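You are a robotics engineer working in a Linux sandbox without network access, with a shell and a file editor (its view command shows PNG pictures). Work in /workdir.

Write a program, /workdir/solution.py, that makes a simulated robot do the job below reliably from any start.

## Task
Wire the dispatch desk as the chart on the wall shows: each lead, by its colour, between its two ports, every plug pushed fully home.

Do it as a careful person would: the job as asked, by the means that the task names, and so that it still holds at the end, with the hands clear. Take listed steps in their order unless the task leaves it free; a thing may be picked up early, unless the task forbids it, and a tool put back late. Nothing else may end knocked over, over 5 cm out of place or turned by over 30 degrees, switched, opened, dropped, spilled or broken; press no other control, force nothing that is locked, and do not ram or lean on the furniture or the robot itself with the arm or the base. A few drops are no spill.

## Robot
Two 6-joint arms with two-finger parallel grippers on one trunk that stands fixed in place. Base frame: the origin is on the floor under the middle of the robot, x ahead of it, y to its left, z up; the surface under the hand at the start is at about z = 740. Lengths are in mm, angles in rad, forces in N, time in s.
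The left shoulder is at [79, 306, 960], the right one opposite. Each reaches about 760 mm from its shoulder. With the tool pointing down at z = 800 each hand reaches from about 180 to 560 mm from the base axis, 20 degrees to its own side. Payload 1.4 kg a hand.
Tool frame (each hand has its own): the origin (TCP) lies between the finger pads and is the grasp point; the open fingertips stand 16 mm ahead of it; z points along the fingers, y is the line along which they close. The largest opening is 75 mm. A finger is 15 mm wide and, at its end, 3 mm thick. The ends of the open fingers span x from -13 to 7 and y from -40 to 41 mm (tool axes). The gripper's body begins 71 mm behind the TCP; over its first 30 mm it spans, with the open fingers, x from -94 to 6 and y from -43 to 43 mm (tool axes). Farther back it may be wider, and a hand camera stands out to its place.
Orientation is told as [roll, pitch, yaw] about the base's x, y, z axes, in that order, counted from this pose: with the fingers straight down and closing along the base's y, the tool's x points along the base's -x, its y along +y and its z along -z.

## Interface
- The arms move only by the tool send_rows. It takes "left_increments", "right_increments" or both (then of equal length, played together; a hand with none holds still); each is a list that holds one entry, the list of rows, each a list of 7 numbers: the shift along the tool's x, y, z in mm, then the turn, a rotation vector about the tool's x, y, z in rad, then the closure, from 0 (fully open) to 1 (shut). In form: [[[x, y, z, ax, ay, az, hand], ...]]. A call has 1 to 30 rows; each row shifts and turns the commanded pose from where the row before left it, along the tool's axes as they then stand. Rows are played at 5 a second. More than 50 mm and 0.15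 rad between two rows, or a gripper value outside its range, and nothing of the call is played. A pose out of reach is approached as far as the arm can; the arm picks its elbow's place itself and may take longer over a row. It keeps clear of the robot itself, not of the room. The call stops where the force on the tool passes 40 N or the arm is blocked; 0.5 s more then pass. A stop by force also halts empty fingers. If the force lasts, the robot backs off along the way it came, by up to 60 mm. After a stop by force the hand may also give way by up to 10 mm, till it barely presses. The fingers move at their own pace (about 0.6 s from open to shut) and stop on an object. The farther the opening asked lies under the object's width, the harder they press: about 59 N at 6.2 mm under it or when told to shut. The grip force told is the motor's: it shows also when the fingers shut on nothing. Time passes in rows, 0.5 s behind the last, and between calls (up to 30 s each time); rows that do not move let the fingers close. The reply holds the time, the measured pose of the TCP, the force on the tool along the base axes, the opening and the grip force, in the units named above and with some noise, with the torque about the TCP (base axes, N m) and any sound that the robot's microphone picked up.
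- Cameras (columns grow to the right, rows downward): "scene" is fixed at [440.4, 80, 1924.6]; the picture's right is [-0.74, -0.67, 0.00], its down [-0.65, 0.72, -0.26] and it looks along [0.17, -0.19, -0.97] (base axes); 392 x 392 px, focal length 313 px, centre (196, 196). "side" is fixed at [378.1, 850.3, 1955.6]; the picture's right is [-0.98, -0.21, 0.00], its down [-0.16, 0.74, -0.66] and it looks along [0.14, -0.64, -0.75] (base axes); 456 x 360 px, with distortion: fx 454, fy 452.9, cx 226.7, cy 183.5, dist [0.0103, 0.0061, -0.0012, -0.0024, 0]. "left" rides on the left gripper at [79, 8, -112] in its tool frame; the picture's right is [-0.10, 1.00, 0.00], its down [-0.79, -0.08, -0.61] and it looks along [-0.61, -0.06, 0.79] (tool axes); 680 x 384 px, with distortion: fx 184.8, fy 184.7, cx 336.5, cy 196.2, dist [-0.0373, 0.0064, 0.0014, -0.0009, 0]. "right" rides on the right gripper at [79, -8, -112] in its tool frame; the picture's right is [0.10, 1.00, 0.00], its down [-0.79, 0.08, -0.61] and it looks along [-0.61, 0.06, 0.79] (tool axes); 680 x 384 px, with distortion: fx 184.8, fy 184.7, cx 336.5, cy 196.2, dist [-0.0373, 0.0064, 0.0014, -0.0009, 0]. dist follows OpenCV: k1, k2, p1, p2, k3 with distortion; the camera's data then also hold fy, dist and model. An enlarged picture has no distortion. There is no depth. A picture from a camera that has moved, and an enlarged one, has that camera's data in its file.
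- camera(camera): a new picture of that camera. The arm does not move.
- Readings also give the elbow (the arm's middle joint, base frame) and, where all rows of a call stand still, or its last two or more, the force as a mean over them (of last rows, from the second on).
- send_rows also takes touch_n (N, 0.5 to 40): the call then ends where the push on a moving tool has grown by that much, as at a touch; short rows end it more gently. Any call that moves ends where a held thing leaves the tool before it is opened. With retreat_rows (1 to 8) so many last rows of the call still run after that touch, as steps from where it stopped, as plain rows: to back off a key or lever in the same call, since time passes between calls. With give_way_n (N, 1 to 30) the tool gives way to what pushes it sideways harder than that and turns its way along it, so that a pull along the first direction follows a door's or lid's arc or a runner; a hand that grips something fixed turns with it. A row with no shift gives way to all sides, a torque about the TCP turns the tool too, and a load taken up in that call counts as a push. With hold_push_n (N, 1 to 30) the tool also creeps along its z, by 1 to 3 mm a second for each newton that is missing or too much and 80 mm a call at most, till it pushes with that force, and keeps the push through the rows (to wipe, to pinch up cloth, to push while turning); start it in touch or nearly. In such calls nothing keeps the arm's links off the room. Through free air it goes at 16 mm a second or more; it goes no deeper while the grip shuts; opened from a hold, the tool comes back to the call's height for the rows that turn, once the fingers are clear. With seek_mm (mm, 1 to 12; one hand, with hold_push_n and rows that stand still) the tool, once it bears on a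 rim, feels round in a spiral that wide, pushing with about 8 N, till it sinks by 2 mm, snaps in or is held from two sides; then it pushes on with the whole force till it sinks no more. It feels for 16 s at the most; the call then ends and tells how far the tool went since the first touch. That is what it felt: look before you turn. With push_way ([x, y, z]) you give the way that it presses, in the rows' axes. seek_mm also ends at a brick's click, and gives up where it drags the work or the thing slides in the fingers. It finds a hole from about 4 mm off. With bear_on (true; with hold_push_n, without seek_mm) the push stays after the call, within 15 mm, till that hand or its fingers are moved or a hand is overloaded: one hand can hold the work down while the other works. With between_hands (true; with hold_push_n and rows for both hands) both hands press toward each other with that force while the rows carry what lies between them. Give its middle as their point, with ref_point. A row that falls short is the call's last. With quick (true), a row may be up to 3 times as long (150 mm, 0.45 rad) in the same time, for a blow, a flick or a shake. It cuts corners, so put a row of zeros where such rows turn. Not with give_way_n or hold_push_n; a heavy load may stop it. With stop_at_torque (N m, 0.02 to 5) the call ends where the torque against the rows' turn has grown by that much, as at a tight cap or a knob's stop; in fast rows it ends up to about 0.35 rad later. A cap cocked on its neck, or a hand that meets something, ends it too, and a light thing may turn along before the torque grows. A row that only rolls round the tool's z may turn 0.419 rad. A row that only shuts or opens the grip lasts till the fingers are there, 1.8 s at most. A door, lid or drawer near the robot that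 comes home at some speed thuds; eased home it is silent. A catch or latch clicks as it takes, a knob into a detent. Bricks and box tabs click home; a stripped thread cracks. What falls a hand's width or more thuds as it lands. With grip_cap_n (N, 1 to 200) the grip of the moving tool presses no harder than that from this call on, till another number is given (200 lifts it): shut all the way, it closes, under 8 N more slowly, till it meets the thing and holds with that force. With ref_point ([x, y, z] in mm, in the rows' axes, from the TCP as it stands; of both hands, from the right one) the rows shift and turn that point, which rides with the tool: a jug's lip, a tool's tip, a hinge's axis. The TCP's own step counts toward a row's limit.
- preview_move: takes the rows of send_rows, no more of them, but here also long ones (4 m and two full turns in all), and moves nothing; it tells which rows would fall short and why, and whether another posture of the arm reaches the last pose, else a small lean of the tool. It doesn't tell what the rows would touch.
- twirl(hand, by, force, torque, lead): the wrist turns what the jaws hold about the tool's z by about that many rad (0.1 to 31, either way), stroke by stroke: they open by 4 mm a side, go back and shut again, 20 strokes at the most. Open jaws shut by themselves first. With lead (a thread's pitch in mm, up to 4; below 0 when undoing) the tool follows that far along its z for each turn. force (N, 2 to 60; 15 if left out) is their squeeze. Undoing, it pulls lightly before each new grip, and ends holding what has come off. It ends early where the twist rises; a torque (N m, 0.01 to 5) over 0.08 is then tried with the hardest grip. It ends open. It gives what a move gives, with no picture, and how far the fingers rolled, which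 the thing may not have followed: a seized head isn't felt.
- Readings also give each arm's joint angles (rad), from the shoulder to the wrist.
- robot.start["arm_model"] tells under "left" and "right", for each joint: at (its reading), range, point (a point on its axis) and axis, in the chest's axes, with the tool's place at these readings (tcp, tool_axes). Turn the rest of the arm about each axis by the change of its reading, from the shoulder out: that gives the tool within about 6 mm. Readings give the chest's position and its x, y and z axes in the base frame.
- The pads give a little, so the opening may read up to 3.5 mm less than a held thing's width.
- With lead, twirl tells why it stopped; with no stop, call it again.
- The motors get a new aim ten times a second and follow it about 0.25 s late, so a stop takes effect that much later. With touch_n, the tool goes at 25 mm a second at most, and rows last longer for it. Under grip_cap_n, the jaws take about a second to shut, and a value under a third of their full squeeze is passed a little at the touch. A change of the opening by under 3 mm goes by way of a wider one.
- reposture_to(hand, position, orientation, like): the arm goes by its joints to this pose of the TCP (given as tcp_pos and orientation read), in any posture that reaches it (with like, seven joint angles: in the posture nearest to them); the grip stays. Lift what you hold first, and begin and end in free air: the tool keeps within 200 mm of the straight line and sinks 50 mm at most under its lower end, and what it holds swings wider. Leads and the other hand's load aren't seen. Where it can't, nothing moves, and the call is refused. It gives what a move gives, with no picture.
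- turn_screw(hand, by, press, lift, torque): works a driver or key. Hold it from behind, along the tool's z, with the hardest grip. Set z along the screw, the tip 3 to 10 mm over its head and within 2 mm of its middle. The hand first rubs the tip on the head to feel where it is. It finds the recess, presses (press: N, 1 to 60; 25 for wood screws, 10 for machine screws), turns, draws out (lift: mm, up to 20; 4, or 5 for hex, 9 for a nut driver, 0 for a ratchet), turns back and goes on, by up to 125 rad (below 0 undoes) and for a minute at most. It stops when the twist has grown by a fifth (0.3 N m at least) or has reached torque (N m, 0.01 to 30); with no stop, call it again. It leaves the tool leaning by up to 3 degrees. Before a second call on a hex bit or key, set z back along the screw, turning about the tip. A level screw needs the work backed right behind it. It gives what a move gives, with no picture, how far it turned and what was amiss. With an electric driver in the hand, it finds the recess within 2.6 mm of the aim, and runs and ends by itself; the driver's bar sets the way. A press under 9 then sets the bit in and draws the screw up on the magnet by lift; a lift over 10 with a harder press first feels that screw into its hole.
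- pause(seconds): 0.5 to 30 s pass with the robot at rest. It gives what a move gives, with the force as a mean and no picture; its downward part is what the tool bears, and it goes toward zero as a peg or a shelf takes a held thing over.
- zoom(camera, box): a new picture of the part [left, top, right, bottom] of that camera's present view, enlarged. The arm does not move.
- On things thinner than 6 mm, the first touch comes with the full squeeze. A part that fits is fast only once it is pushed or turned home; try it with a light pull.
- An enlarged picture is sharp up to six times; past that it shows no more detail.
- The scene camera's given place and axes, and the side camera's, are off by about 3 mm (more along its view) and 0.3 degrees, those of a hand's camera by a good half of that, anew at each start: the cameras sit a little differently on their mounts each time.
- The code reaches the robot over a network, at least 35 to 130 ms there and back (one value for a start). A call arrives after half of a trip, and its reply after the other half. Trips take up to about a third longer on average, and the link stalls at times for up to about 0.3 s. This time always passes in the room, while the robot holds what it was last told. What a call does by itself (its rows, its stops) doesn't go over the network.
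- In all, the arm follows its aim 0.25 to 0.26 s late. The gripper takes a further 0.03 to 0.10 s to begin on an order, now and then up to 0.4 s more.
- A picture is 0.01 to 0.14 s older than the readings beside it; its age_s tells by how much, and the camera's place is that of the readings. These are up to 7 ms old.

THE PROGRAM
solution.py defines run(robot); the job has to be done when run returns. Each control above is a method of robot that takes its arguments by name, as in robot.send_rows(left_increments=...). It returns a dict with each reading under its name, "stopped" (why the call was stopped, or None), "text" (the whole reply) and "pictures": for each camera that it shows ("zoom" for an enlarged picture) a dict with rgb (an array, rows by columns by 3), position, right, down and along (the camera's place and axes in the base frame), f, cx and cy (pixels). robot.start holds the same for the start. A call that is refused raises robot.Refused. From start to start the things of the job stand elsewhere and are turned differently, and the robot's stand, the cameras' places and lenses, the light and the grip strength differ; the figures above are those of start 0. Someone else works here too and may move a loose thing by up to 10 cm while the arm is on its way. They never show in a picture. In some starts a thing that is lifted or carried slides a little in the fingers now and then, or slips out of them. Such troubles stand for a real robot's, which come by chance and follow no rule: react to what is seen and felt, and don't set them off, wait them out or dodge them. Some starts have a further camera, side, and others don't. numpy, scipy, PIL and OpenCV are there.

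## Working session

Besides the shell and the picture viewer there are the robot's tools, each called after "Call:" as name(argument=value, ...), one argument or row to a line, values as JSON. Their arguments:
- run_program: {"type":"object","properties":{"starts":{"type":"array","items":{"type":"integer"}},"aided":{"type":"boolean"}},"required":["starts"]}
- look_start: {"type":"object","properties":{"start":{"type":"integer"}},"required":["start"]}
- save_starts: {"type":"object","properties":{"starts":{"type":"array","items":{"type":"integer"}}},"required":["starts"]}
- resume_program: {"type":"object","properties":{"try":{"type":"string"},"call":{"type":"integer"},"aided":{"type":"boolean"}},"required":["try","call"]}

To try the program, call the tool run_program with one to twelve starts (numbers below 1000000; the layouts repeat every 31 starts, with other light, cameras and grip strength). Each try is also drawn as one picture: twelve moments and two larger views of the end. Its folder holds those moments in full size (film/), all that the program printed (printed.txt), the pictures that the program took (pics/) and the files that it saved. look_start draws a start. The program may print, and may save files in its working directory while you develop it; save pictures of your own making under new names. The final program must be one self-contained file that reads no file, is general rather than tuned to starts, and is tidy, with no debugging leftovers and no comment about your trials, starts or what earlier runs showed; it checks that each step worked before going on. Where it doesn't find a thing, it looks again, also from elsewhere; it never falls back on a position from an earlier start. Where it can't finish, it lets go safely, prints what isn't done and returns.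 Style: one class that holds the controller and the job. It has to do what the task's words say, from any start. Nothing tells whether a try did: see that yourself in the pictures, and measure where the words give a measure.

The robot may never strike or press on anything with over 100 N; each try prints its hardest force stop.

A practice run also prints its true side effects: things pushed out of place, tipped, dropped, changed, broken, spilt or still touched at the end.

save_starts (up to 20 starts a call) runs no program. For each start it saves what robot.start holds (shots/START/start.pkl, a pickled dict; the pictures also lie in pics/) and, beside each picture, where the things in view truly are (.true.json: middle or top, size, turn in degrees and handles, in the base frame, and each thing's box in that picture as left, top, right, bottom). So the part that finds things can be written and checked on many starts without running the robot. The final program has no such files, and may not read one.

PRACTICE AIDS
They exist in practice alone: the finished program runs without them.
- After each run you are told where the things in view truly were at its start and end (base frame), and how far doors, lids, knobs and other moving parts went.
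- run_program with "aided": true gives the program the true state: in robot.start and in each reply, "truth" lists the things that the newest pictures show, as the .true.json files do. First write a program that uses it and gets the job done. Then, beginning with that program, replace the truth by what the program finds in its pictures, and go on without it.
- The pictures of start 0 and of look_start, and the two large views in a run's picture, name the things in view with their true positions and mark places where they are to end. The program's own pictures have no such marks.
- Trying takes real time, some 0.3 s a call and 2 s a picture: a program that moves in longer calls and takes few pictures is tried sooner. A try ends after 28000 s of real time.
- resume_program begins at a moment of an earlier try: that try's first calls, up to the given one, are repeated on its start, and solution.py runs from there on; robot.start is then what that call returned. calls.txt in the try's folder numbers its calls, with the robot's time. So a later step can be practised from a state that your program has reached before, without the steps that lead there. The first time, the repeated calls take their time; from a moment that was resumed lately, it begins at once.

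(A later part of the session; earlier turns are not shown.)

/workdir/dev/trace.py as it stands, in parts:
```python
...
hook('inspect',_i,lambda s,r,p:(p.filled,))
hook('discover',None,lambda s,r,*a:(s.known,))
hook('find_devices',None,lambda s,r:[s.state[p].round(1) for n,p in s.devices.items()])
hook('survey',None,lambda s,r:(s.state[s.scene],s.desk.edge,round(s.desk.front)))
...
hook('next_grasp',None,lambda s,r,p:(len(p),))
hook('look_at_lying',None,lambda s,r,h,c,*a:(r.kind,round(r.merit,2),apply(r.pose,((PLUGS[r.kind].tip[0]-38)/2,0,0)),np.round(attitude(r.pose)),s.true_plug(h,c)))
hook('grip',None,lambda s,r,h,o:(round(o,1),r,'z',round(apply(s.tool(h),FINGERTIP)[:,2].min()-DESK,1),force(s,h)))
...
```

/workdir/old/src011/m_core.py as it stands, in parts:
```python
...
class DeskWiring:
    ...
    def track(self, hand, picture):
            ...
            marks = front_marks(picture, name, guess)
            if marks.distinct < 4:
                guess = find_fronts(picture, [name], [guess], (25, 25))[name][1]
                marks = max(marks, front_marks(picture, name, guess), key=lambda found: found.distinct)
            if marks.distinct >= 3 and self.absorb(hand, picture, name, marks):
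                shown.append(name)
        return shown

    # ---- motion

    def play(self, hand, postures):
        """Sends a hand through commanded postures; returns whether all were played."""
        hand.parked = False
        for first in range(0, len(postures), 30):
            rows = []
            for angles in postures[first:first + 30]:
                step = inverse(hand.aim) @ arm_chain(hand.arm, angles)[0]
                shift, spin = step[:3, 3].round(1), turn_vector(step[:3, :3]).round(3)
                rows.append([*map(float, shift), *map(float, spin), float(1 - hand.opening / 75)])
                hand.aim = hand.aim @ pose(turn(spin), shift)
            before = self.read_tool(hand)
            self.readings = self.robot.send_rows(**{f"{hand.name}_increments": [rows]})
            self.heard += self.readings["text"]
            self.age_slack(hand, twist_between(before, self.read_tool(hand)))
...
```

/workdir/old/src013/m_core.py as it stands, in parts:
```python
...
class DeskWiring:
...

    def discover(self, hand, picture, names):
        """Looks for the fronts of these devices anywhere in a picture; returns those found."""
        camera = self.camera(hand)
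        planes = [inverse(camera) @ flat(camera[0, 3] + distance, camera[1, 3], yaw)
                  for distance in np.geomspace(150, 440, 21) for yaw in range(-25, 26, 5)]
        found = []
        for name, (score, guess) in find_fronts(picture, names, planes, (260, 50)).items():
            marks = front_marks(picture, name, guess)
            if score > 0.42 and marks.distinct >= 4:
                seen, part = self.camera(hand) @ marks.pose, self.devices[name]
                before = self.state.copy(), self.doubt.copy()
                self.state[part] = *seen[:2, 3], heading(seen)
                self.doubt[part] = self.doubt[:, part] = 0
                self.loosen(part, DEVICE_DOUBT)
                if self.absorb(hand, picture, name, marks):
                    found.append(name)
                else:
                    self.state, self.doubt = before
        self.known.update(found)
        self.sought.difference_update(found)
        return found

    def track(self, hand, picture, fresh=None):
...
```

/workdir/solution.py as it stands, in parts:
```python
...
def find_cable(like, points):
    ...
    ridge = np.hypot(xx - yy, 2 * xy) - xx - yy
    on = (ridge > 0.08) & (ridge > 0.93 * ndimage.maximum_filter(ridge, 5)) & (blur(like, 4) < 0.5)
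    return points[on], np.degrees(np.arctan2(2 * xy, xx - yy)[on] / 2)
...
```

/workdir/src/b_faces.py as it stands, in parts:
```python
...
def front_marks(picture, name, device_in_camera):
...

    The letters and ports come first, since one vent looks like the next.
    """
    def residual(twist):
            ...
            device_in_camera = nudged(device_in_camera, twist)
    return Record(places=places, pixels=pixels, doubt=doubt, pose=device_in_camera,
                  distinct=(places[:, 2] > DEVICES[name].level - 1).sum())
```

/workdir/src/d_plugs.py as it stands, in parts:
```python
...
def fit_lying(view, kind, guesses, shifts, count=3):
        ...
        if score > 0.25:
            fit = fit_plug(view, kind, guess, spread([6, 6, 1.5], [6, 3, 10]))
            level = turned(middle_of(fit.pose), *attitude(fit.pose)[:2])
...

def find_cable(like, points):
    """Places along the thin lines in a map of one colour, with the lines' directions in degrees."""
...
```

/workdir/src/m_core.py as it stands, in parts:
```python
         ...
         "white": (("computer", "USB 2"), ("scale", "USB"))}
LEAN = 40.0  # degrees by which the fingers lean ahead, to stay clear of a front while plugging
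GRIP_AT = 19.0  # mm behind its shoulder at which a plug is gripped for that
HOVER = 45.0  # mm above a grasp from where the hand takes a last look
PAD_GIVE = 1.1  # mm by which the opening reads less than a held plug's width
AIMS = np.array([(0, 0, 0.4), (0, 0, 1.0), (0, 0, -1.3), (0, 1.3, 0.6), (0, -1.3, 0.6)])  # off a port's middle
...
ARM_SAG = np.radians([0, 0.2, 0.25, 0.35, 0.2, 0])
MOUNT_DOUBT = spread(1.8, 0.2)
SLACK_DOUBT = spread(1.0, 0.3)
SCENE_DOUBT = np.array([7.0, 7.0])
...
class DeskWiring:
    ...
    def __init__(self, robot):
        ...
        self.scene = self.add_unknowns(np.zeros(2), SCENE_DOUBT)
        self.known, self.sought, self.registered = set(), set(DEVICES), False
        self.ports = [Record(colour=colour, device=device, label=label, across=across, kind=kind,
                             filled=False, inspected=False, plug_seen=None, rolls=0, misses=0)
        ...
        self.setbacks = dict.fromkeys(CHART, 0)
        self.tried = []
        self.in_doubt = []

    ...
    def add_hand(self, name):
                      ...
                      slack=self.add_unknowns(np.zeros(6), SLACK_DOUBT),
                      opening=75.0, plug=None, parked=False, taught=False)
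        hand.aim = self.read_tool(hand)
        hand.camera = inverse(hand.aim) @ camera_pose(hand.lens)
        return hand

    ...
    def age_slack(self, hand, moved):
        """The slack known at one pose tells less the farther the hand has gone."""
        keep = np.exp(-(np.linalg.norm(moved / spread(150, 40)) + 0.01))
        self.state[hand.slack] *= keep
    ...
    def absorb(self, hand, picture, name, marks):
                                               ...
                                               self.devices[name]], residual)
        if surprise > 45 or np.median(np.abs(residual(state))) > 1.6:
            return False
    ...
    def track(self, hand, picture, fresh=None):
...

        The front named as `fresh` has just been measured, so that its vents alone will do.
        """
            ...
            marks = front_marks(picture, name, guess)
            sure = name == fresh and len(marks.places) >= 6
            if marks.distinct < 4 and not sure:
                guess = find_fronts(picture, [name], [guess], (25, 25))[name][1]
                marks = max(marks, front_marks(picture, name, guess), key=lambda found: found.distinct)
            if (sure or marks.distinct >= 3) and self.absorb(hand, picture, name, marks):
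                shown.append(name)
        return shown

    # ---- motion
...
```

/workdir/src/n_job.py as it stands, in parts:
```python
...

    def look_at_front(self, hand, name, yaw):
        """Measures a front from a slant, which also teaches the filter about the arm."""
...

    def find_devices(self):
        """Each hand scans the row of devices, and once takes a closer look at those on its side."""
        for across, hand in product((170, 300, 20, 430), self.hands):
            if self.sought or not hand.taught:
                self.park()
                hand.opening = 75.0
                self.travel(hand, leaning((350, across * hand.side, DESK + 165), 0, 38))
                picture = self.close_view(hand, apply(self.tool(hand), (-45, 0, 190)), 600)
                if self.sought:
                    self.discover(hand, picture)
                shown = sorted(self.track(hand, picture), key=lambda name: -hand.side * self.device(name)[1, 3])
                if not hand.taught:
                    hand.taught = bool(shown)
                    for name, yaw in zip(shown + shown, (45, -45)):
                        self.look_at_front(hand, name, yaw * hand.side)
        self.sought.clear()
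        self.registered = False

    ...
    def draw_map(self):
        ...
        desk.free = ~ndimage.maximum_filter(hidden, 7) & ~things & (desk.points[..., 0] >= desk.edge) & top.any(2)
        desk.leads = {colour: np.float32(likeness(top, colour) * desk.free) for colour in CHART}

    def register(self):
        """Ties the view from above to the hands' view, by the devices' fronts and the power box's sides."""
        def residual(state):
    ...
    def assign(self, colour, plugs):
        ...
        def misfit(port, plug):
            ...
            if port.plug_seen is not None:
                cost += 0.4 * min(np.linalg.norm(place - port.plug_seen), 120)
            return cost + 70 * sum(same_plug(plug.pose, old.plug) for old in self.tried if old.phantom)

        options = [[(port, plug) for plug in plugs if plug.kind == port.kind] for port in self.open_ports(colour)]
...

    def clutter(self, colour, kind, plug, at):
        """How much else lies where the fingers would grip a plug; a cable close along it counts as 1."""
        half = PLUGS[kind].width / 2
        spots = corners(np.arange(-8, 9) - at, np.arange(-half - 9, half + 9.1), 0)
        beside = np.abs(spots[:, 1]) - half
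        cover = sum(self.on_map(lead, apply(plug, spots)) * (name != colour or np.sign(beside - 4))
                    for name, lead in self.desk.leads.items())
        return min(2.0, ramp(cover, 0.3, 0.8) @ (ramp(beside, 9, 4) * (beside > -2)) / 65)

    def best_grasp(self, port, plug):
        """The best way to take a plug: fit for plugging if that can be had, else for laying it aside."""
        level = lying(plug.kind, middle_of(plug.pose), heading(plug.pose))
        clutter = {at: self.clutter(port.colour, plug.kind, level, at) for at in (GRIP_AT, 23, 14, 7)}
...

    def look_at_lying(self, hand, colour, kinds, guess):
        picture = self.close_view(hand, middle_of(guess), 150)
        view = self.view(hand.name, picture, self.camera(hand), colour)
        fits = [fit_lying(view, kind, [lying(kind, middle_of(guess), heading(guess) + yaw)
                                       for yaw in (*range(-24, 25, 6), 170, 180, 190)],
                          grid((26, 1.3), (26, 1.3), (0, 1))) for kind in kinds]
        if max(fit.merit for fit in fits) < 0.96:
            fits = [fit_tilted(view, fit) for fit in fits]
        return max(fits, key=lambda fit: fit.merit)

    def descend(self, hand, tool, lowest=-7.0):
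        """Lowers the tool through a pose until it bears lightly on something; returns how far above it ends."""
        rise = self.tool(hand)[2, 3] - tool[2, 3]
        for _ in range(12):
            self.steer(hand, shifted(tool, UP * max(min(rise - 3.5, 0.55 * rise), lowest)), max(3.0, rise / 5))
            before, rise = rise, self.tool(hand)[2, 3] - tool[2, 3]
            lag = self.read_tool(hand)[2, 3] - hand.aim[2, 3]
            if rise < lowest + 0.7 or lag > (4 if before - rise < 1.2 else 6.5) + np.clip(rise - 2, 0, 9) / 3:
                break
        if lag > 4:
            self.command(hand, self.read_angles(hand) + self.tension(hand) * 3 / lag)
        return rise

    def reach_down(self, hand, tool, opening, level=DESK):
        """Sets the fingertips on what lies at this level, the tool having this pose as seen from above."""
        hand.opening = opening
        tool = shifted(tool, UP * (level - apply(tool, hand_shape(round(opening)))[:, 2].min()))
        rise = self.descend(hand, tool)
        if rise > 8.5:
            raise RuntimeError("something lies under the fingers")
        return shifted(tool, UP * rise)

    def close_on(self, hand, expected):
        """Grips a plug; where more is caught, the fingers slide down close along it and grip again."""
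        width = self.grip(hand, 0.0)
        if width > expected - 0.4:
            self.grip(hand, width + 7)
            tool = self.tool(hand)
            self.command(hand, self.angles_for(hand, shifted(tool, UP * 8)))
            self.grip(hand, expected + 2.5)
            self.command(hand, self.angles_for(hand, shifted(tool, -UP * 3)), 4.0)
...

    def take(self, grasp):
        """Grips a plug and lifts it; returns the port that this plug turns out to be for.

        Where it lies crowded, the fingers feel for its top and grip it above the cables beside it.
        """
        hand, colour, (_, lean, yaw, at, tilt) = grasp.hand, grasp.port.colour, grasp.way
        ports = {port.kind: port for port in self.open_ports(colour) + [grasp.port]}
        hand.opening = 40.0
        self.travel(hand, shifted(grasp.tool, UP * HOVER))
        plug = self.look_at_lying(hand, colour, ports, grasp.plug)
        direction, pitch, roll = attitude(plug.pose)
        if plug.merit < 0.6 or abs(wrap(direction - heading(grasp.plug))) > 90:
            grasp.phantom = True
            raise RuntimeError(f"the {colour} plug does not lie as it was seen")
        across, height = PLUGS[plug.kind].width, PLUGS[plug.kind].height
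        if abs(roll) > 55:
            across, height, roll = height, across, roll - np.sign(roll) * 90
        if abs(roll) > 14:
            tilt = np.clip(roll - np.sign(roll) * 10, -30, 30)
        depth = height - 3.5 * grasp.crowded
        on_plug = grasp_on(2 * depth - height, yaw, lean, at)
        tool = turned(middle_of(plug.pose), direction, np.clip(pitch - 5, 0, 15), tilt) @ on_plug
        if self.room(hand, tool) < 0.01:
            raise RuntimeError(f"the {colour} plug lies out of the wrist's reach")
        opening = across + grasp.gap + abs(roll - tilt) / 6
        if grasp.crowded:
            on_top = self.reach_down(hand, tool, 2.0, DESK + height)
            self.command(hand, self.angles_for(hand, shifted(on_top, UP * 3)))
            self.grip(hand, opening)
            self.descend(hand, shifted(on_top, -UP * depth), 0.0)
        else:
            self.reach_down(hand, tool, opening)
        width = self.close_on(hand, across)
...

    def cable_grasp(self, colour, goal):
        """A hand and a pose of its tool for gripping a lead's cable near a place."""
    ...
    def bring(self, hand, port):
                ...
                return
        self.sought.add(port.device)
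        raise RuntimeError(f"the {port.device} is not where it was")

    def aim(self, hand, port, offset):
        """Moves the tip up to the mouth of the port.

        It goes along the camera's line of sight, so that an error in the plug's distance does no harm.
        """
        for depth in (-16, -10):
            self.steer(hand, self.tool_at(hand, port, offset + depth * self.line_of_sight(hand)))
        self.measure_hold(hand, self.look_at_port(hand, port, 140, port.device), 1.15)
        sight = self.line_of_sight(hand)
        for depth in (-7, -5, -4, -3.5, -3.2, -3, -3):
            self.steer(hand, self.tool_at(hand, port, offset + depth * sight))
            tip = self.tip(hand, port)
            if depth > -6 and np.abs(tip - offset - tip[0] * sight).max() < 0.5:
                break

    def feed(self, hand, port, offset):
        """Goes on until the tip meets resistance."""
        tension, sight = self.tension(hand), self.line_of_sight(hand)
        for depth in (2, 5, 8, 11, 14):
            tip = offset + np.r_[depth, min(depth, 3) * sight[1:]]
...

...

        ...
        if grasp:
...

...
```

```bash
cd /workdir && cat > /tmp/e2.py <<'EOF'
exec(open('tools/ed.py').read())
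B='src/b_faces.py'
sub(B,'''    The letters and ports come first, since one vent looks like the next.
''','''    The letters and ports come first, since one vent looks like the next; only their whole row is distinct.
''')
sub(B,'''    return Record(places=places, pixels=pixels, doubt=doubt, pose=device_in_camera,
                  distinct=(places[:, 2] > DEVICES[name].level - 1).sum())''','''    vents = places[places[:, 2] < DEVICES[name].level - 1, 1]
    whole_row = len(vents) > 5 and np.ptp(vents) > VENT_PITCH * (DEVICES[name].vents - 1.5)
    return Record(places=places, pixels=pixels, doubt=doubt, pose=device_in_camera,
                  distinct=len(places) - len(vents) + whole_row)''')
sub(D,'''def find_cable(like, points):''','''def find_fingertip(view, tip):
    """How well a fingertip stands out, and how far from its place it is seen, in a view in the tool's frame."""
    backs, mirror = np.arange(1.5, 13, 1.5)[:, None], (1, np.sign(tip[1]), 1)
    places = np.vstack([(0, 1.3, 0) + backs * (0, 0.165, -1), (0, -1.5, 0) + backs * (-1, 0, -0.1),
                        corners(0, np.linspace(-0.6, 0.8, 6), 0)])
    normals = np.repeat([(0, 1, 0), (0, -1, 0), (1, 0, 0.3)], (8, 8, 6), axis=0)
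    shifts, shade = grid((7, 0.2), (6, 0.2), (0, 1)), np.log(view.balanced.max(-1) + 0.05)
    scores = np.mean([np.tanh(np.subtract(*(seen_at(view, shade, tip + (places + way * normals) * mirror + shifts[:, None])
                                            for way in (step, -step)))) for step in (0.35, 0.9)], axis=(0, 2))
    return scores.max(), shifts[scores.argmax()]


def find_cable(like, points):''')
sub(M,'''MOUNT_DOUBT = spread(1.8, 0.2)
SLACK_DOUBT = spread(1.0, 0.3)''','''MOUNT_DOUBT = spread(1.7, 0.27)
SLACK_DOUBT = spread(1.4, 0.4)''')
sub(M,'''        self.known, self.sought, self.registered = set(), set(DEVICES), False
''','''        self.first_doubt = self.doubt.copy()
        self.known, self.calibrated, self.registered = set(), False, False
''')
sub(M,'''        self.tried = []
''','''        self.failures = 0
        self.tried = []
''')
sub(M,"parked=False, taught=False)","parked=False, fingers_seen=False)")
sub(M,"+ 0.01))","+ 0.05))")
sub(M,"surprise > 45","surprise > 60")
method(M,'discover','''
    def discover(self, hand, picture, names):
        """Looks for fronts anywhere in a picture and measures each in a closer one; returns those found."""
        camera, found = self.camera(hand), set()
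        planes = [inverse(camera) @ flat(camera[0, 3] + distance, camera[1, 3], yaw)
                  for distance in np.geomspace(135, 440, 23) for yaw in range(-25, 26, 5)]
        guesses = find_fronts(picture, sorted(names), planes, (260, 60))
        for name in sorted(guesses, key=lambda name: (name not in self.known, -len(DEVICES[name].ports))):
            score, guess = guesses[name]
            if score < 0.42:
                continue
            closer = self.close_view(hand, apply(self.camera(hand) @ guess, (0, 0, DEVICES[name].level)), 230)
            marks = front_marks(closer, name, front_marks(picture, name, guess).pose)
            if marks.distinct >= 2 + sum(2 - port.filled for port in self.ports if port.device == name):
                if name not in self.known:
                    seen = self.camera(hand) @ marks.pose
                    self.state[self.devices[name]] = *seen[:2, 3], heading(seen)
                if self.absorb(hand, closer, name, marks):
                    found.add(name)
        self.known |= found
        return found
''')
sub(M,"so that its vents alone will do.","so that a single distinct mark will do.")
sub(M,'''            sure = name == fresh and len(marks.places) >= 6
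            if marks.distinct < 4 and not sure:
                guess = find_fronts(picture, [name], [guess], (25, 25))[name][1]
                marks = max(marks, front_marks(picture, name, guess), key=lambda found: found.distinct)
            if (sure or marks.distinct >= 3) and self.absorb(hand, picture, name, marks):
                shown.append(name)
        return shown
''','''            if marks.distinct < 4:
                guess = find_fronts(picture, [name], [guess], (25, 25))[name][1]
                marks = max(marks, front_marks(picture, name, guess), key=lambda found: found.distinct)
            needed = 1 if name == fresh and len(marks.places) > 5 else 3
            if marks.distinct >= needed and self.absorb(hand, picture, name, marks):
                shown.append(name)
        return shown

    def look_at_fingers(self, hand):
        """Finds how the camera sits on the hand, from where it sees the fingertips."""
        def residual(state):
            return (project(picture, apply(inverse(self.camera_on_tool(hand, state)), tips))
                    - project(picture, apply(inverse(hand.camera), tips + shifts))).ravel() / 2.5

        picture = self.close_view(hand, apply(self.tool(hand), (0, 0, 10)), 110)
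        view = self.view(hand.name, picture, hand.camera, "black")
        tips = corners(4, np.array([-1, 1]) * (self.readings[f"{hand.name}_opening"] / 2 + 1.7), FINGERTIP[0, 2])
        scores, shifts = zip(*(find_fingertip(view, tip) for tip in tips))
        if min(scores) > 0.4 and np.ptp(shifts, axis=0).max() < 1.1:
            self.state, self.doubt, _ = self.revised([hand.mount], residual)
            hand.fingers_seen = True
''')
sub(M,'''            hand.aim = self.read_tool(hand)
            self.check_hold(hand)
''','''            self.command(hand, self.read_angles(hand), 20.0)
            self.check_hold(hand)
''')
method(N,'look_at_front','''
    def look_at_front(self, hand, names, slant):
        """Measures the first of these fronts that the hand gets near, which also teaches the filter about the arm."""
        for name, yaw in product(names, (slant, slant / 2)):
            front = apply(self.device(name), (0, 0, DEVICES[name].level))
            tool = leaning(front + about("z", yaw) @ (-115, 0, 25), yaw, 48)
            if self.room(hand, tool) > 0.08 and clearance(apply(tool, hand_shape(75)), self.obstacles()) > 20:
                self.travel(hand, tool)
                picture = self.close_view(hand, front, 320)
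                if name not in self.track(hand, picture):
                    self.discover(hand, picture, [name])
                return
''')
method(N,'find_devices','''
    def find_devices(self):
        """Both hands scan the row of devices, and then look at it closely from three sides."""
        self.doubt, unseen = self.first_doubt.copy(), set(DEVICES)
        for across, hand in product((170, 300, 20, 430), self.hands):
            if unseen or across == 170:
                self.park()
                hand.opening, hand.fingers_seen = 75.0, False
                self.travel(hand, leaning((350, across * hand.side, DESK + 165), 0, 38))
                unseen -= self.discover(hand, self.close_view(hand, apply(self.tool(hand), (-45, 0, 190)), 600), DEVICES)
        for hand in sorted(self.hands, key=lambda each: each.parked):
            row = sorted(self.known, key=lambda name: -hand.side * self.device(name)[1, 3])
            for names, slant in ((row[1:] + row, 45), (row, -45), (row[::-1], -50)):
                self.look_at_front(hand, names, slant * hand.side)
            self.park()
        self.calibrated, self.registered = True, False
''')
method(N,'descend','''
    def descend(self, hand, tool, lowest=-14.0):
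        """Lowers the tool through a pose until it bears lightly on something; returns how far above it ends."""
        rise = self.tool(hand)[2, 3] - tool[2, 3]
        for _ in range(16):
            self.steer(hand, shifted(tool, UP * max(min(rise - 3.5, 0.55 * rise), lowest)), max(3.0, rise / 5))
            before, rise = rise, self.tool(hand)[2, 3] - tool[2, 3]
            bearing = self.readings[f"{hand.name}_wrist_force"][2]
            if bearing > (2.8 if before - rise < 1.7 else 5.0):
                self.command(hand, self.read_angles(hand) + self.tension(hand) * 2 / bearing)
                break
            if rise < lowest + 0.9:
                break
        return rise
''')
method(N,'look_at_lying','''
    def look_at_lying(self, hand, colour, kinds, guess):
        """The plug that a hand sees near a guess; one that points the other way has to fit clearly better."""
        view = self.view(hand.name, self.close_view(hand, middle_of(guess), 150), self.camera(hand), colour)
        best = None
        for yaws, handicap in ((range(-24, 25, 6), 0.0), ((170, 180, 190), 0.12)):
            fits = [fit_lying(view, kind, [lying(kind, middle_of(guess), heading(guess) + yaw) for yaw in yaws],
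                              grid((26, 1.3), (26, 1.3), (0, 1))) for kind in kinds]
            if max(fit.merit for fit in fits) < 0.96:
                fits = [fit_tilted(view, fit) for fit in fits]
            fit = max(fits, key=lambda each: each.merit)
            if not best or fit.merit > best.merit + handicap:
                best = fit
            if best.merit > 0.85:
                break
        return best

    def line_up(self, grasp, kinds):
        """Looks at a plug from just above its grasp, twice if it lies off; returns it and how to grip it."""
        hand, colour, tool, guess = grasp.hand, grasp.port.colour, grasp.tool, grasp.plug
        hand.opening = 40.0
        for lowest in (80.0, 0.0):
            self.travel(hand, shifted(tool, UP * HOVER), lowest)
            if not hand.fingers_seen:
                self.look_at_fingers(hand)
            plug = self.look_at_lying(hand, colour, kinds, guess)
            (direction, pitch, roll), (_, lean, yaw, at, tilt) = attitude(plug.pose), grasp.way
            if plug.merit < 0.6 or abs(wrap(direction - heading(guess))) > 90:
                grasp.phantom = True
                raise RuntimeError(f"the {colour} plug does not lie as it was seen")
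            plug.across, plug.height = PLUGS[plug.kind].width, PLUGS[plug.kind].height
            if abs(roll) > 55:
                plug.across, plug.height, roll = plug.height, plug.across, roll - np.sign(roll) * 90
            if abs(roll) > 14:
                tilt = np.clip(roll - np.sign(roll) * 10, -30, 30)
            on_plug = grasp_on(plug.height - 2 * HIGH_GRIP * grasp.crowded, yaw, lean, at)
            tool, guess = turned(middle_of(plug.pose), direction, np.clip(pitch - 5, 0, 15), tilt) @ on_plug, plug.pose
            if self.room(hand, tool) < 0.01:
                raise RuntimeError(f"the {colour} plug lies out of the wrist's reach")
            if np.linalg.norm(twist_between(self.tool(hand), shifted(tool, UP * HOVER)) / spread(14, 12)) < 1:
                break
        return plug, on_plug, tool, plug.across + grasp.gap + abs(roll - tilt) / 6
''')
method(N,'take','''
    def take(self, grasp):
        """Grips a plug and lifts it; returns the port that this plug turns out to be for.

        Where it lies crowded, the fingers feel for its top and grip it above the cables beside it.
        """
        hand, colour = grasp.hand, grasp.port.colour
        ports = {port.kind: port for port in self.open_ports(colour) + [grasp.port]}
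        plug, on_plug, tool, opening = self.line_up(grasp, ports)
        if grasp.crowded:
            on_top = self.reach_down(hand, tool, 2.0, DESK + plug.height)
            self.command(hand, self.angles_for(hand, shifted(on_top, UP * 8)))
            self.grip(hand, opening)
            self.descend(hand, shifted(on_top, UP * (HIGH_GRIP - plug.height)), 0.0)
        else:
            self.reach_down(hand, tool, opening)
        width = self.close_on(hand, plug.across)
        if not 8.5 < width < 21:
            raise RuntimeError(f"the fingers did not close on the {colour} plug")
        misfit, kind, on_side = min((abs(size - width) + 0.5 * (kind != plug.kind), kind, on_side) for kind in ports
                                    for on_side, size in enumerate((PLUGS[kind].width, PLUGS[kind].height)))
        if misfit > 1.4:
            kind, on_side = plug.kind, plug.across < plug.height
        gripped = self.tool(hand) @ inverse(on_plug) @ pose(about("x", 90 * on_side))
        gripped[2, 3] += np.clip((middle_of(plug.pose) - middle_of(gripped))[2] / 2, -2, 1)
        hand.plug = Record(colour=colour, kind=kind, on_side=on_side, least_opening=7.0, taken_from=gripped,
                           square=misfit <= 1.4 and not on_side and not (grasp.crowded and kind == "barrel"),
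                           in_camera=inverse(self.camera(hand)) @ gripped)
        self.command(hand, self.angles_for(hand, shifted(self.tool(hand), UP * HOVER)), 12.0)
        self.check_hold(hand)
        return ports[kind]
''')
sub(M,'''PAD_GIVE =''','''HIGH_GRIP = 3.5  # mm above the desk at which the fingertips stay where cables lie beside a plug
PAD_GIVE =''')
method(N,'bring','''
    def bring(self, hand, port, lowest):
        """Carries the plug to a little before its port, stopping beside it to measure the front."""
        side = np.sign(apply(inverse(self.port_pose(port)), self.port_pose(self.partner(port))[:3, 3])[1])
        self.loosen(self.devices[port.device], (1, 1, 0.5))
        for tip in ((-48, 32 * side, 22), (-48, -32 * side, 36)):
            self.travel(hand, self.tool_at(hand, port, tip), lowest)
            if self.look_at_port(hand, port, 240):
                self.steer(hand, self.tool_at(hand, port, (-28, 0, 11)), 12.0)
                return
        self.calibrated = False
        raise RuntimeError(f"the {port.device} is not where it was")
''')
method(N,'aim','''
    def aim(self, hand, port, offset):
        """Moves the tip up to the mouth of the port, and comes up anew until a picture shows it there.

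        It goes along the camera's line of sight, so that an error in the plug's distance does no harm,
        and slowly, so that the play of the joints is taken up the same way each time.
        """
        def miss():
            tip = self.tip(hand, port)
            return np.abs(tip - offset - tip[0] * self.line_of_sight(hand)).max()

        for again in range(4):
            for depth in (-15, -8, -5.5, -4.5, -4, -3.7, -3.5) if again else (-17, -10, -7):
                self.steer(hand, self.tool_at(hand, port, offset + depth * self.line_of_sight(hand)), 4.0)
                if depth > -6 and miss() < 0.5:
                    break
            picture = self.look_at_port(hand, port, 140, port.device)
            if not again:
                self.measure_hold(hand, picture, 1.15)
            if miss() < 0.8 + 0.15 * again:
                return
''')
sub(N,'''            if again:
                over_desk = self.port_pose(port) @ pose(about("y", 22), (-70, 0, 5)) @ inverse(self.held(hand))
                self.travel(hand, over_desk, 0.0)
                self.measure_hold(hand)
            offset = AIMS[port.misses % len(AIMS)]
            self.bring(hand, port)
''','''            if again:
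                self.measure_hold(hand, None, 0.9)
            offset = AIMS[port.misses % len(AIMS)]
            self.bring(hand, port, 0 if again else 75 if self.partner(port).filled or port.colour in SHORT_LEADS else 110)
''')
sub(M,'''LEAN = 40.0''','''SHORT_LEADS = ("yellow", "white")
LEAN = 40.0''')
sub(N,"for depth in (2, 5, 8, 11, 14):","for depth in (-1, 2, 5, 8, 11, 14)[self.tip(hand, port)[0] > -5:]:".replace("self.tip(hand, port)[0] > -5","int(self.tip(hand, port)[0] > -5)"))
sub(N,'''                port.filled, port.plug_seen = True, None
''','''                port.filled, port.plug_seen, self.failures = True, None, 0
''')
sub(N,'''            self.sought.add(port.device)
''','''            self.calibrated = False
''')
sub(N,'''        if self.sought:
            self.find_devices()
''','''        if not self.calibrated:
            self.find_devices()
''')
sub(N,'''                cost += 0.4 * min(np.linalg.norm(place - port.plug_seen), 120)
            return cost + 70 * sum(same_plug(plug.pose, old.plug) for old in self.tried if old.phantom)
''','''                cost += 0.4 * min(np.linalg.norm(place - port.plug_seen) - 120, 0)
            return cost + 300 * (1 - plug.merit) * sum(same_plug(plug.pose, old.plug) for old in self.tried if old.phantom)
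''')
EOF
python /tmp/e2.py && sed -i 's/^hook(.discover.*/hook("discover",None,lambda s,r,*a:(r,))\nhook("look_at_fingers",None,lambda s,r,h:(h.fingers_seen,s.state[h.mount][:3]))\nhook("track",None,lambda s,r,*a:(r,))/' dev/trace.py && grep -n "sought\|taught" src/*.py tools/fake.py
```

```text
tools/fake.py:10:    J.state[:len(e['state'])]=e['state']; J.registered=len(J.state)==len(e['state']); J.readings=e['readings']; J.known=set(DEVICES); J.sought=set()
```

```bash
cd /workdir && cat > /tmp/e3.py <<'EOF'
exec(open('tools/ed.py').read())
sub(N,'''        desk.leads = {colour: np.float32(likeness(top, colour) * desk.free) for colour in CHART}
''','''        desk.leads = {colour: np.float32(likeness(top, colour) * desk.free) for colour in CHART}
        desk.plugs = {colour: ndimage.maximum_filter(blur(lead, 3.5) > 0.68, 7) & (lead > 0.5)
                      for colour, lead in desk.leads.items()}
''')
method(N,'clutter','''
    def clutter(self, colour, kind, plug, at):
        """How much else lies where the fingers would grip a plug; a cable close along it counts 1, a plug more."""
        half = PLUGS[kind].width / 2
        spots = corners(np.arange(-8, 9) - at, np.arange(-half - 9, half + 9.1), 0)
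        beside, spots = np.abs(spots[:, 1]) - half, apply(plug, spots)
        cables = sum(self.on_map(lead, spots) * (name != colour or np.sign(beside - 4))
                     for name, lead in self.desk.leads.items())
        plugs = sum(self.on_map(thick, spots) for name, thick in self.desk.plugs.items() if name != colour)
        weights = ramp(beside, 9, 4) * (beside > -2) / 65
        return min(2.0, ramp(cables, 0.3, 0.8) @ weights) + 8 * plugs @ weights
''')
method(N,'cable_grasp','''
    def overhang(self, colour):
        """Where a lead's cable runs over the desk's front edge, if it does."""
        spots = find_cable(self.desk.leads[colour], self.desk.points)[0]
        inward = spots[:, 0] - self.desk.edge
        for spot in spots[inward < 6]:
            if (np.linalg.norm(spots[inward > 18] - spot, axis=1) < 45).any():
                return spot
        return None

    def cable_grasp(self, colour, end):
        """A hand, a pose of its tool and a place for gripping a lead's cable near its loose end."""
        spots, directions = find_cable(self.desk.leads[colour], self.desk.points)
        costs = (np.abs(np.linalg.norm(spots - end, axis=1) - 45 - 12 * (self.setbacks[colour] % 3))
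                 + 8 * np.maximum(0, 16 - self.on_map(self.distance_map(colour), spots)))
        seats = [self.port_pose(port)[:3, 3] for port in self.ports if port.filled and port.colour == colour]
        for index in np.argsort(costs)[::6]:
            if all(np.linalg.norm(spots[index] - seat) > 120 for seat in seats):
                for lean, hand, yaw in product((0, 20, -20), self.hands, (0, 180)):
                    tool = flat(*spots[index, :2], directions[index] + yaw) @ grasp_on(0, 0, lean, 0)
                    room, space = self.can_grasp(hand, tool)
                    if room > 0.2 and space > 12:
                        return hand, tool, spots[index]
        raise RuntimeError(f"the {colour} lead is out of reach")

    def tug_goal(self, hand, tool, spot, end, port):
        """Where to take a gripped cable so that its loose end trails into the open."""
        goals = corners(self.desk.front - np.arange(90, 180, 20), spot[1] + np.arange(-180, 181, 20), spot[2])
        trail, lengths = np.linalg.norm(end - spot), np.linalg.norm(end - goals, axis=1) + 1
        ends = goals + (end - goals) * (trail / lengths)[:, None]
        costs = (np.abs(lengths - trail - (200 if end[0] < self.desk.edge + 8 else 70))
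                 + 3 * np.maximum(0, 35 - self.on_map(self.distance_map(port.colour), ends)))
        if self.partner(port).filled:
            anchor = apply(self.port_pose(self.partner(port)), (-TAIL - 10, 0, 0))
            costs += 8 * np.maximum(0, np.linalg.norm(goals - anchor, axis=1) - 0.92 * np.linalg.norm(spot - anchor))
        for goal in goals[np.argsort(costs)]:
            if self.can_grasp(hand, shifted(tool, goal - spot))[1] > 12:
                return shifted(tool, goal - spot)
        return tool
''')
method(N,'tug','''
    def tug(self, colour, end):
        """Draws a lead by its cable into the open, when the plug at this end cannot be seen or taken."""
        hand, tool, spot = self.cable_grasp(colour, end)
        hand.opening = 40.0
        self.travel(hand, shifted(tool, UP * HOVER))
        view = self.view(hand.name, self.close_view(hand, spot, 150), self.camera(hand), colour)
        points = desk_points(spot - 35, spot + 35) - UP * 3.5
        seen = find_cable(seen_at(view, view.like, points), points)[0] - spot
        if len(seen) == 0:
            raise RuntimeError(f"the {colour} cable does not lie where it was seen")
        tool = shifted(tool, seen[np.linalg.norm(seen, axis=1).argmin()] * (1, 1, 0))
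        goal = self.tug_goal(hand, tool, spot, end, self.open_ports(colour)[0])
        self.reach_down(hand, tool, 15.0)
        self.grip(hand, 0.0)
        self.travel(hand, shifted(goal, UP * 12), 100.0)
        self.let_go(hand)
        for port in self.open_ports(colour):
            port.plug_seen = None
''')
method(N,'work_on','''
    def work_on(self, colour):
        """Brings a lead one step on."""
        self.setbacks[colour] += 1
        end = self.overhang(colour)
        if end is None or self.setbacks[colour] % 3 == 0:
            for search in (self.search_from_above, self.search_by_hand):
                pairs = self.assign(colour, search(colour))
                grasp = self.next_grasp(pairs)
                if grasp:
                    self.handle(grasp)
                    return
                blocked = [middle_of(plug.pose) for _, plug in pairs if plug.merit > 0.75]
                if blocked:
                    end = blocked[self.setbacks[colour] % len(blocked)]
                    break
        spots = find_cable(self.desk.leads[colour], self.desk.points)[0]
        if len(spots) == 0:
            raise RuntimeError(f"the {colour} lead is nowhere on the desk")
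        self.tug(colour, spots[spots[:, 0].argmax()] if end is None else end)
''')
sub(N,'''            port.misses += 1
''','''            port.misses += 1
            self.failures += 1
''')
sub(N,'''        if not self.calibrated:
            self.find_devices()
''','''        if not self.calibrated or self.failures >= 4:
            self.find_devices()
''')
sub(N,"self.calibrated, self.registered = True, False","self.calibrated, self.registered, self.failures = True, False, 0")
method(N,'run','''
    def attempt(self, action, *arguments):
        """Returns what an action returns, or None after telling why it did not work out."""
        try:
            return action(*arguments)
        except (RuntimeError, self.robot.Refused) as setback:
            print(f"Setback: {setback}.")
            self.failures += 1
            return None

    def run(self):
        for _ in range(80):
            busy = self.attempt(self.step)
            if busy is None:
                for hand in self.hands:
                    if not hand.parked:
                        self.attempt(self.let_go, hand)
            elif not busy:
                break
        self.attempt(self.park)
        for port in self.ports:
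            if not port.filled:
                print(f"Not done: the {port.colour} lead is not in the {port.device}'s {port.label} port.")
''')
sub(D,"spread([6, 6, 1.5], [6, 3, 10])","spread([6, 6, 2], [6, 3, 10])")
EOF
python /tmp/e3.py && sed -i "s/^hook('tug'.*/hook('tug',lambda s,c,e:(c,e))\nhook('tug_goal',None,lambda s,r,h,t,sp,*a:(h.name,sp,r[:3,3]))/" dev/trace.py && cat > tools/t43.py <<'EOF'
# overhang + plug masks on logged surveys
from fake import *
for run in sys.argv[1:]:
    log,moves,st=load(run); ns=[e['n'] for e in log if e['name']=='scene'][::3]; out=[]
    import lib,t25,fake as F; F.load=lambda r,L=(log,moves,st):L
    for n in ns:
        J,e=fake(run,n,open('/dev/null','w')); o={c:J.overhang(c) for c in CHART}
        out+=[f"{n}:{c}{v[:2].round()}" for c,v in o.items() if v is not None]
    print(run,len(ns),' '.join(out))
EOF
python tools/t43.py 013_start0 013_start1 013_start2 013_start3 014_start4 014_start5 014_start6 014_start7
```

```text
013_start0 14 
013_start1 12 
013_start2 14 
013_start3 12 
014_start4 16 
014_start5 16 577:white[ 199. -174.] 672:white[ 200. -243.]
014_start6 25 
014_start7 27 
```

```bash
cd /workdir && cat > tools/t44.py <<'EOF'
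from fake import *
ims=[]
for a in sys.argv[1:]:
    run,n=a.split(':'); J,e=fake(run,int(n),open('/dev/null','w')); d=J.desk
    top=np.zeros(d.points.shape,np.float32)
    for t in d.tiles: v=J.view('scene',t.picture,t.camera,'black'); top[:,t.own]=seen_at(v,v.balanced,d.points[:,t.own])
    im=np.uint8(np.clip(top*200,0,255)); im2=np.uint8(np.dstack([d.leads['white']*255]*3)); im2[d.free^ndimage.binary_erosion(d.free)]=(255,0,255)
    for s in find_cable(d.leads['white'],d.points)[0]: im2[tuple(np.int32(s[:2]-d.points[0,0,:2]))]=(255,0,0)
    print(d.edge,d.points[0,0],J.overhang('white'))
    ims+=[label(im[:200,120:420],a),label(im2[:200,120:420],'')]
sheet(ims,4,'view/a.png',1.2)
EOF
python tools/t44.py 014_start7:481 014_start7:556 014_start5:577 014_start5:672
```

```text
214.0 [ 162.  -461.   745.5] None
214.0 [ 162.  -461.   745.5] None
195.0 [ 129.  -501.   745.5] [ 199.  -174.   745.5]
195.0 [ 129.  -501.   745.5] [ 200.  -243.   745.5]
```

View /workdir/view/a.png

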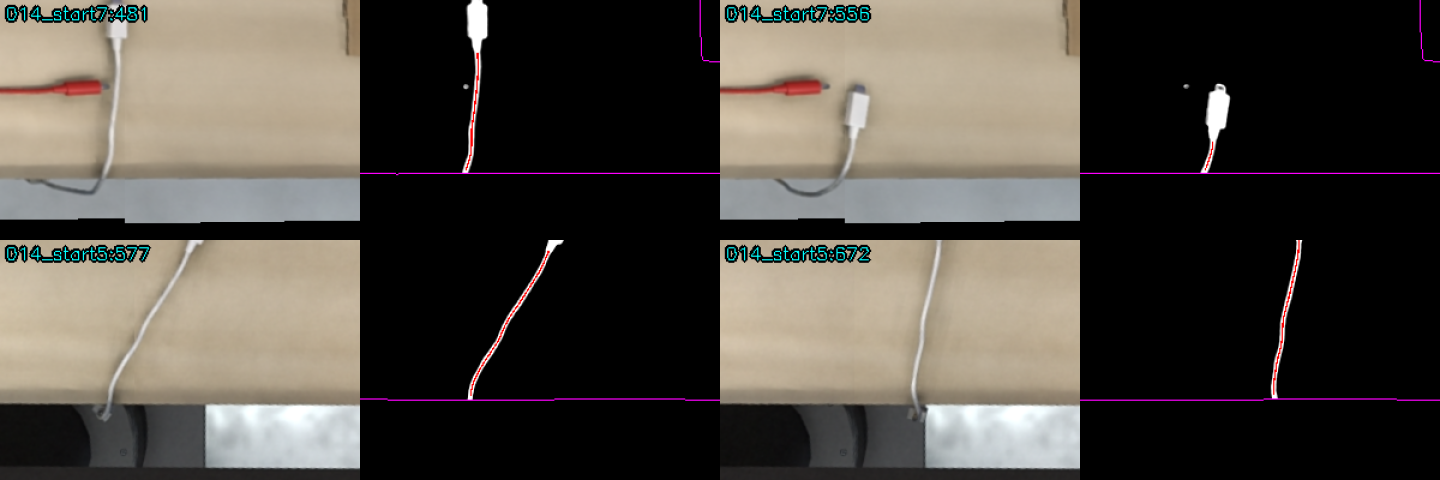

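```bash
cd /workdir && cat > /tmp/e4.py <<'EOF'
exec(open('tools/ed.py').read())
sub(N,"spots[inward < 6]","spots[inward < 11]")
sub(N,"spots[inward > 18]","spots[inward > 22]")
sub(N,"end[0] < self.desk.edge + 8","end[0] < self.desk.edge + 11")
sub(D,"(blur(like, 4) < 0.5)","(blur(like, 4) < 0.57)")
method(N,'work_on','''
    def work_on(self, colour):
        """Brings a lead one step on: takes one of its plugs, or else tugs it to where that can be done."""
        self.setbacks[colour] += 1
        for search in (self.search_from_above, self.search_by_hand):
            pairs = self.assign(colour, search(colour))
            ends = [middle_of(plug.pose) for _, plug in pairs if plug.merit > 0.75]
            hanging = self.overhang(colour) if len(ends) < len(self.open_ports(colour)) else None
            if hanging is not None and not (ends and self.setbacks[colour] % 3 == 0):
                return self.tug(colour, hanging)
            grasp = self.next_grasp(pairs)
            if grasp:
                return self.handle(grasp)
            if ends:
                return self.tug(colour, ends[self.setbacks[colour] % len(ends)])
        spots = find_cable(self.desk.leads[colour], self.desk.points)[0]
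        if len(spots) == 0:
            raise RuntimeError(f"the {colour} lead is nowhere on the desk")
        return self.tug(colour, spots[len(spots) * (self.setbacks[colour] % 4) // 4])
''')
EOF
python /tmp/e4.py && python tools/fake.py 014_start6:60 014_start4:236 014_start6:21 | cut -c1-200 && sed -i 's/^CAP=.*/CAP=900/' dev/trace.py && ./build.sh dev && python -m pyflakes solution.py 2>/dev/null | head
```

```text
[3 112] survey -> [-9.4 -4.1] 196.0 455 
next green [np.True_]
green (usb_a 403 -267 -75 m0.96) ('computer', ('right', 40.0, 0, 19.0, 0), 10.0) 0.2
red (barrel 330 91 93 m0.80),(barrel 431 -242 -59 m0.95) ('printer', ('right', 20, 0, 14, 0), 6.0) 0.4
black (barrel 330 1 104 m0.88),(barrel 359 -367 -90 m0.90) ('power', ('right', 20, 0, 7, 0), 6.0) 0.4
yellow (net 317 -17 93 m0.76),(net 317 -310 -91 m0.83) ('power', ('right', 40.0, 0, 23, 0), 6.0) 0.4
white (usb_a 234 63 91 m0.85),(usb_c 230 -229 -92 m0.84) ('scale', ('left', 40.0, 0, 14, 0), 10.0) 0.4
[2 359]  SETBACK 
Traceback (most recent call last):
  File "/workdir/tools/fake.py", line 22, in <module>
    run,n=a.split(':'); J,e=fake(run,int(n)); print('next',J.next_lead(),[J.shows_plug(p) for p in J.ports if p.filled]); ims.append(label(mapview(J),a))
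                            ~~~~^^^^^^^^^^^^
  File "/workdir/tools/fake.py", line 13, in fake
    J.survey(); return J,e
    ~~~~~~~~^^
  File "<string>", line 46, in f
  File "<string>", line 1224, in survey
  File "<string>", line 30, in enlarged
  File "<string>", line 955, in enlarged
  File "<string>", line 14, in call
  File "/workdir/tools/fake.py", line 8, in zoom
    def zoom(s,camera,box): return {'text':'','pictures':{'zoom':pic(next(it))}}
                                                                     ~~~~^^^^
StopIteration
```

```bash
cd /workdir && grep -n "^CAP" solution.py && tail -3 solution.py
```

```text
1910:CAP=900
    J.robot=Proxy(robot,pickle.load(open(f'/workdir/runs/{run}/log.pkl','rb'))[2],n); J.readings=robot.start; J.desk=None; J.open()
    return J
def run(robot): go(Traced(robot))
```

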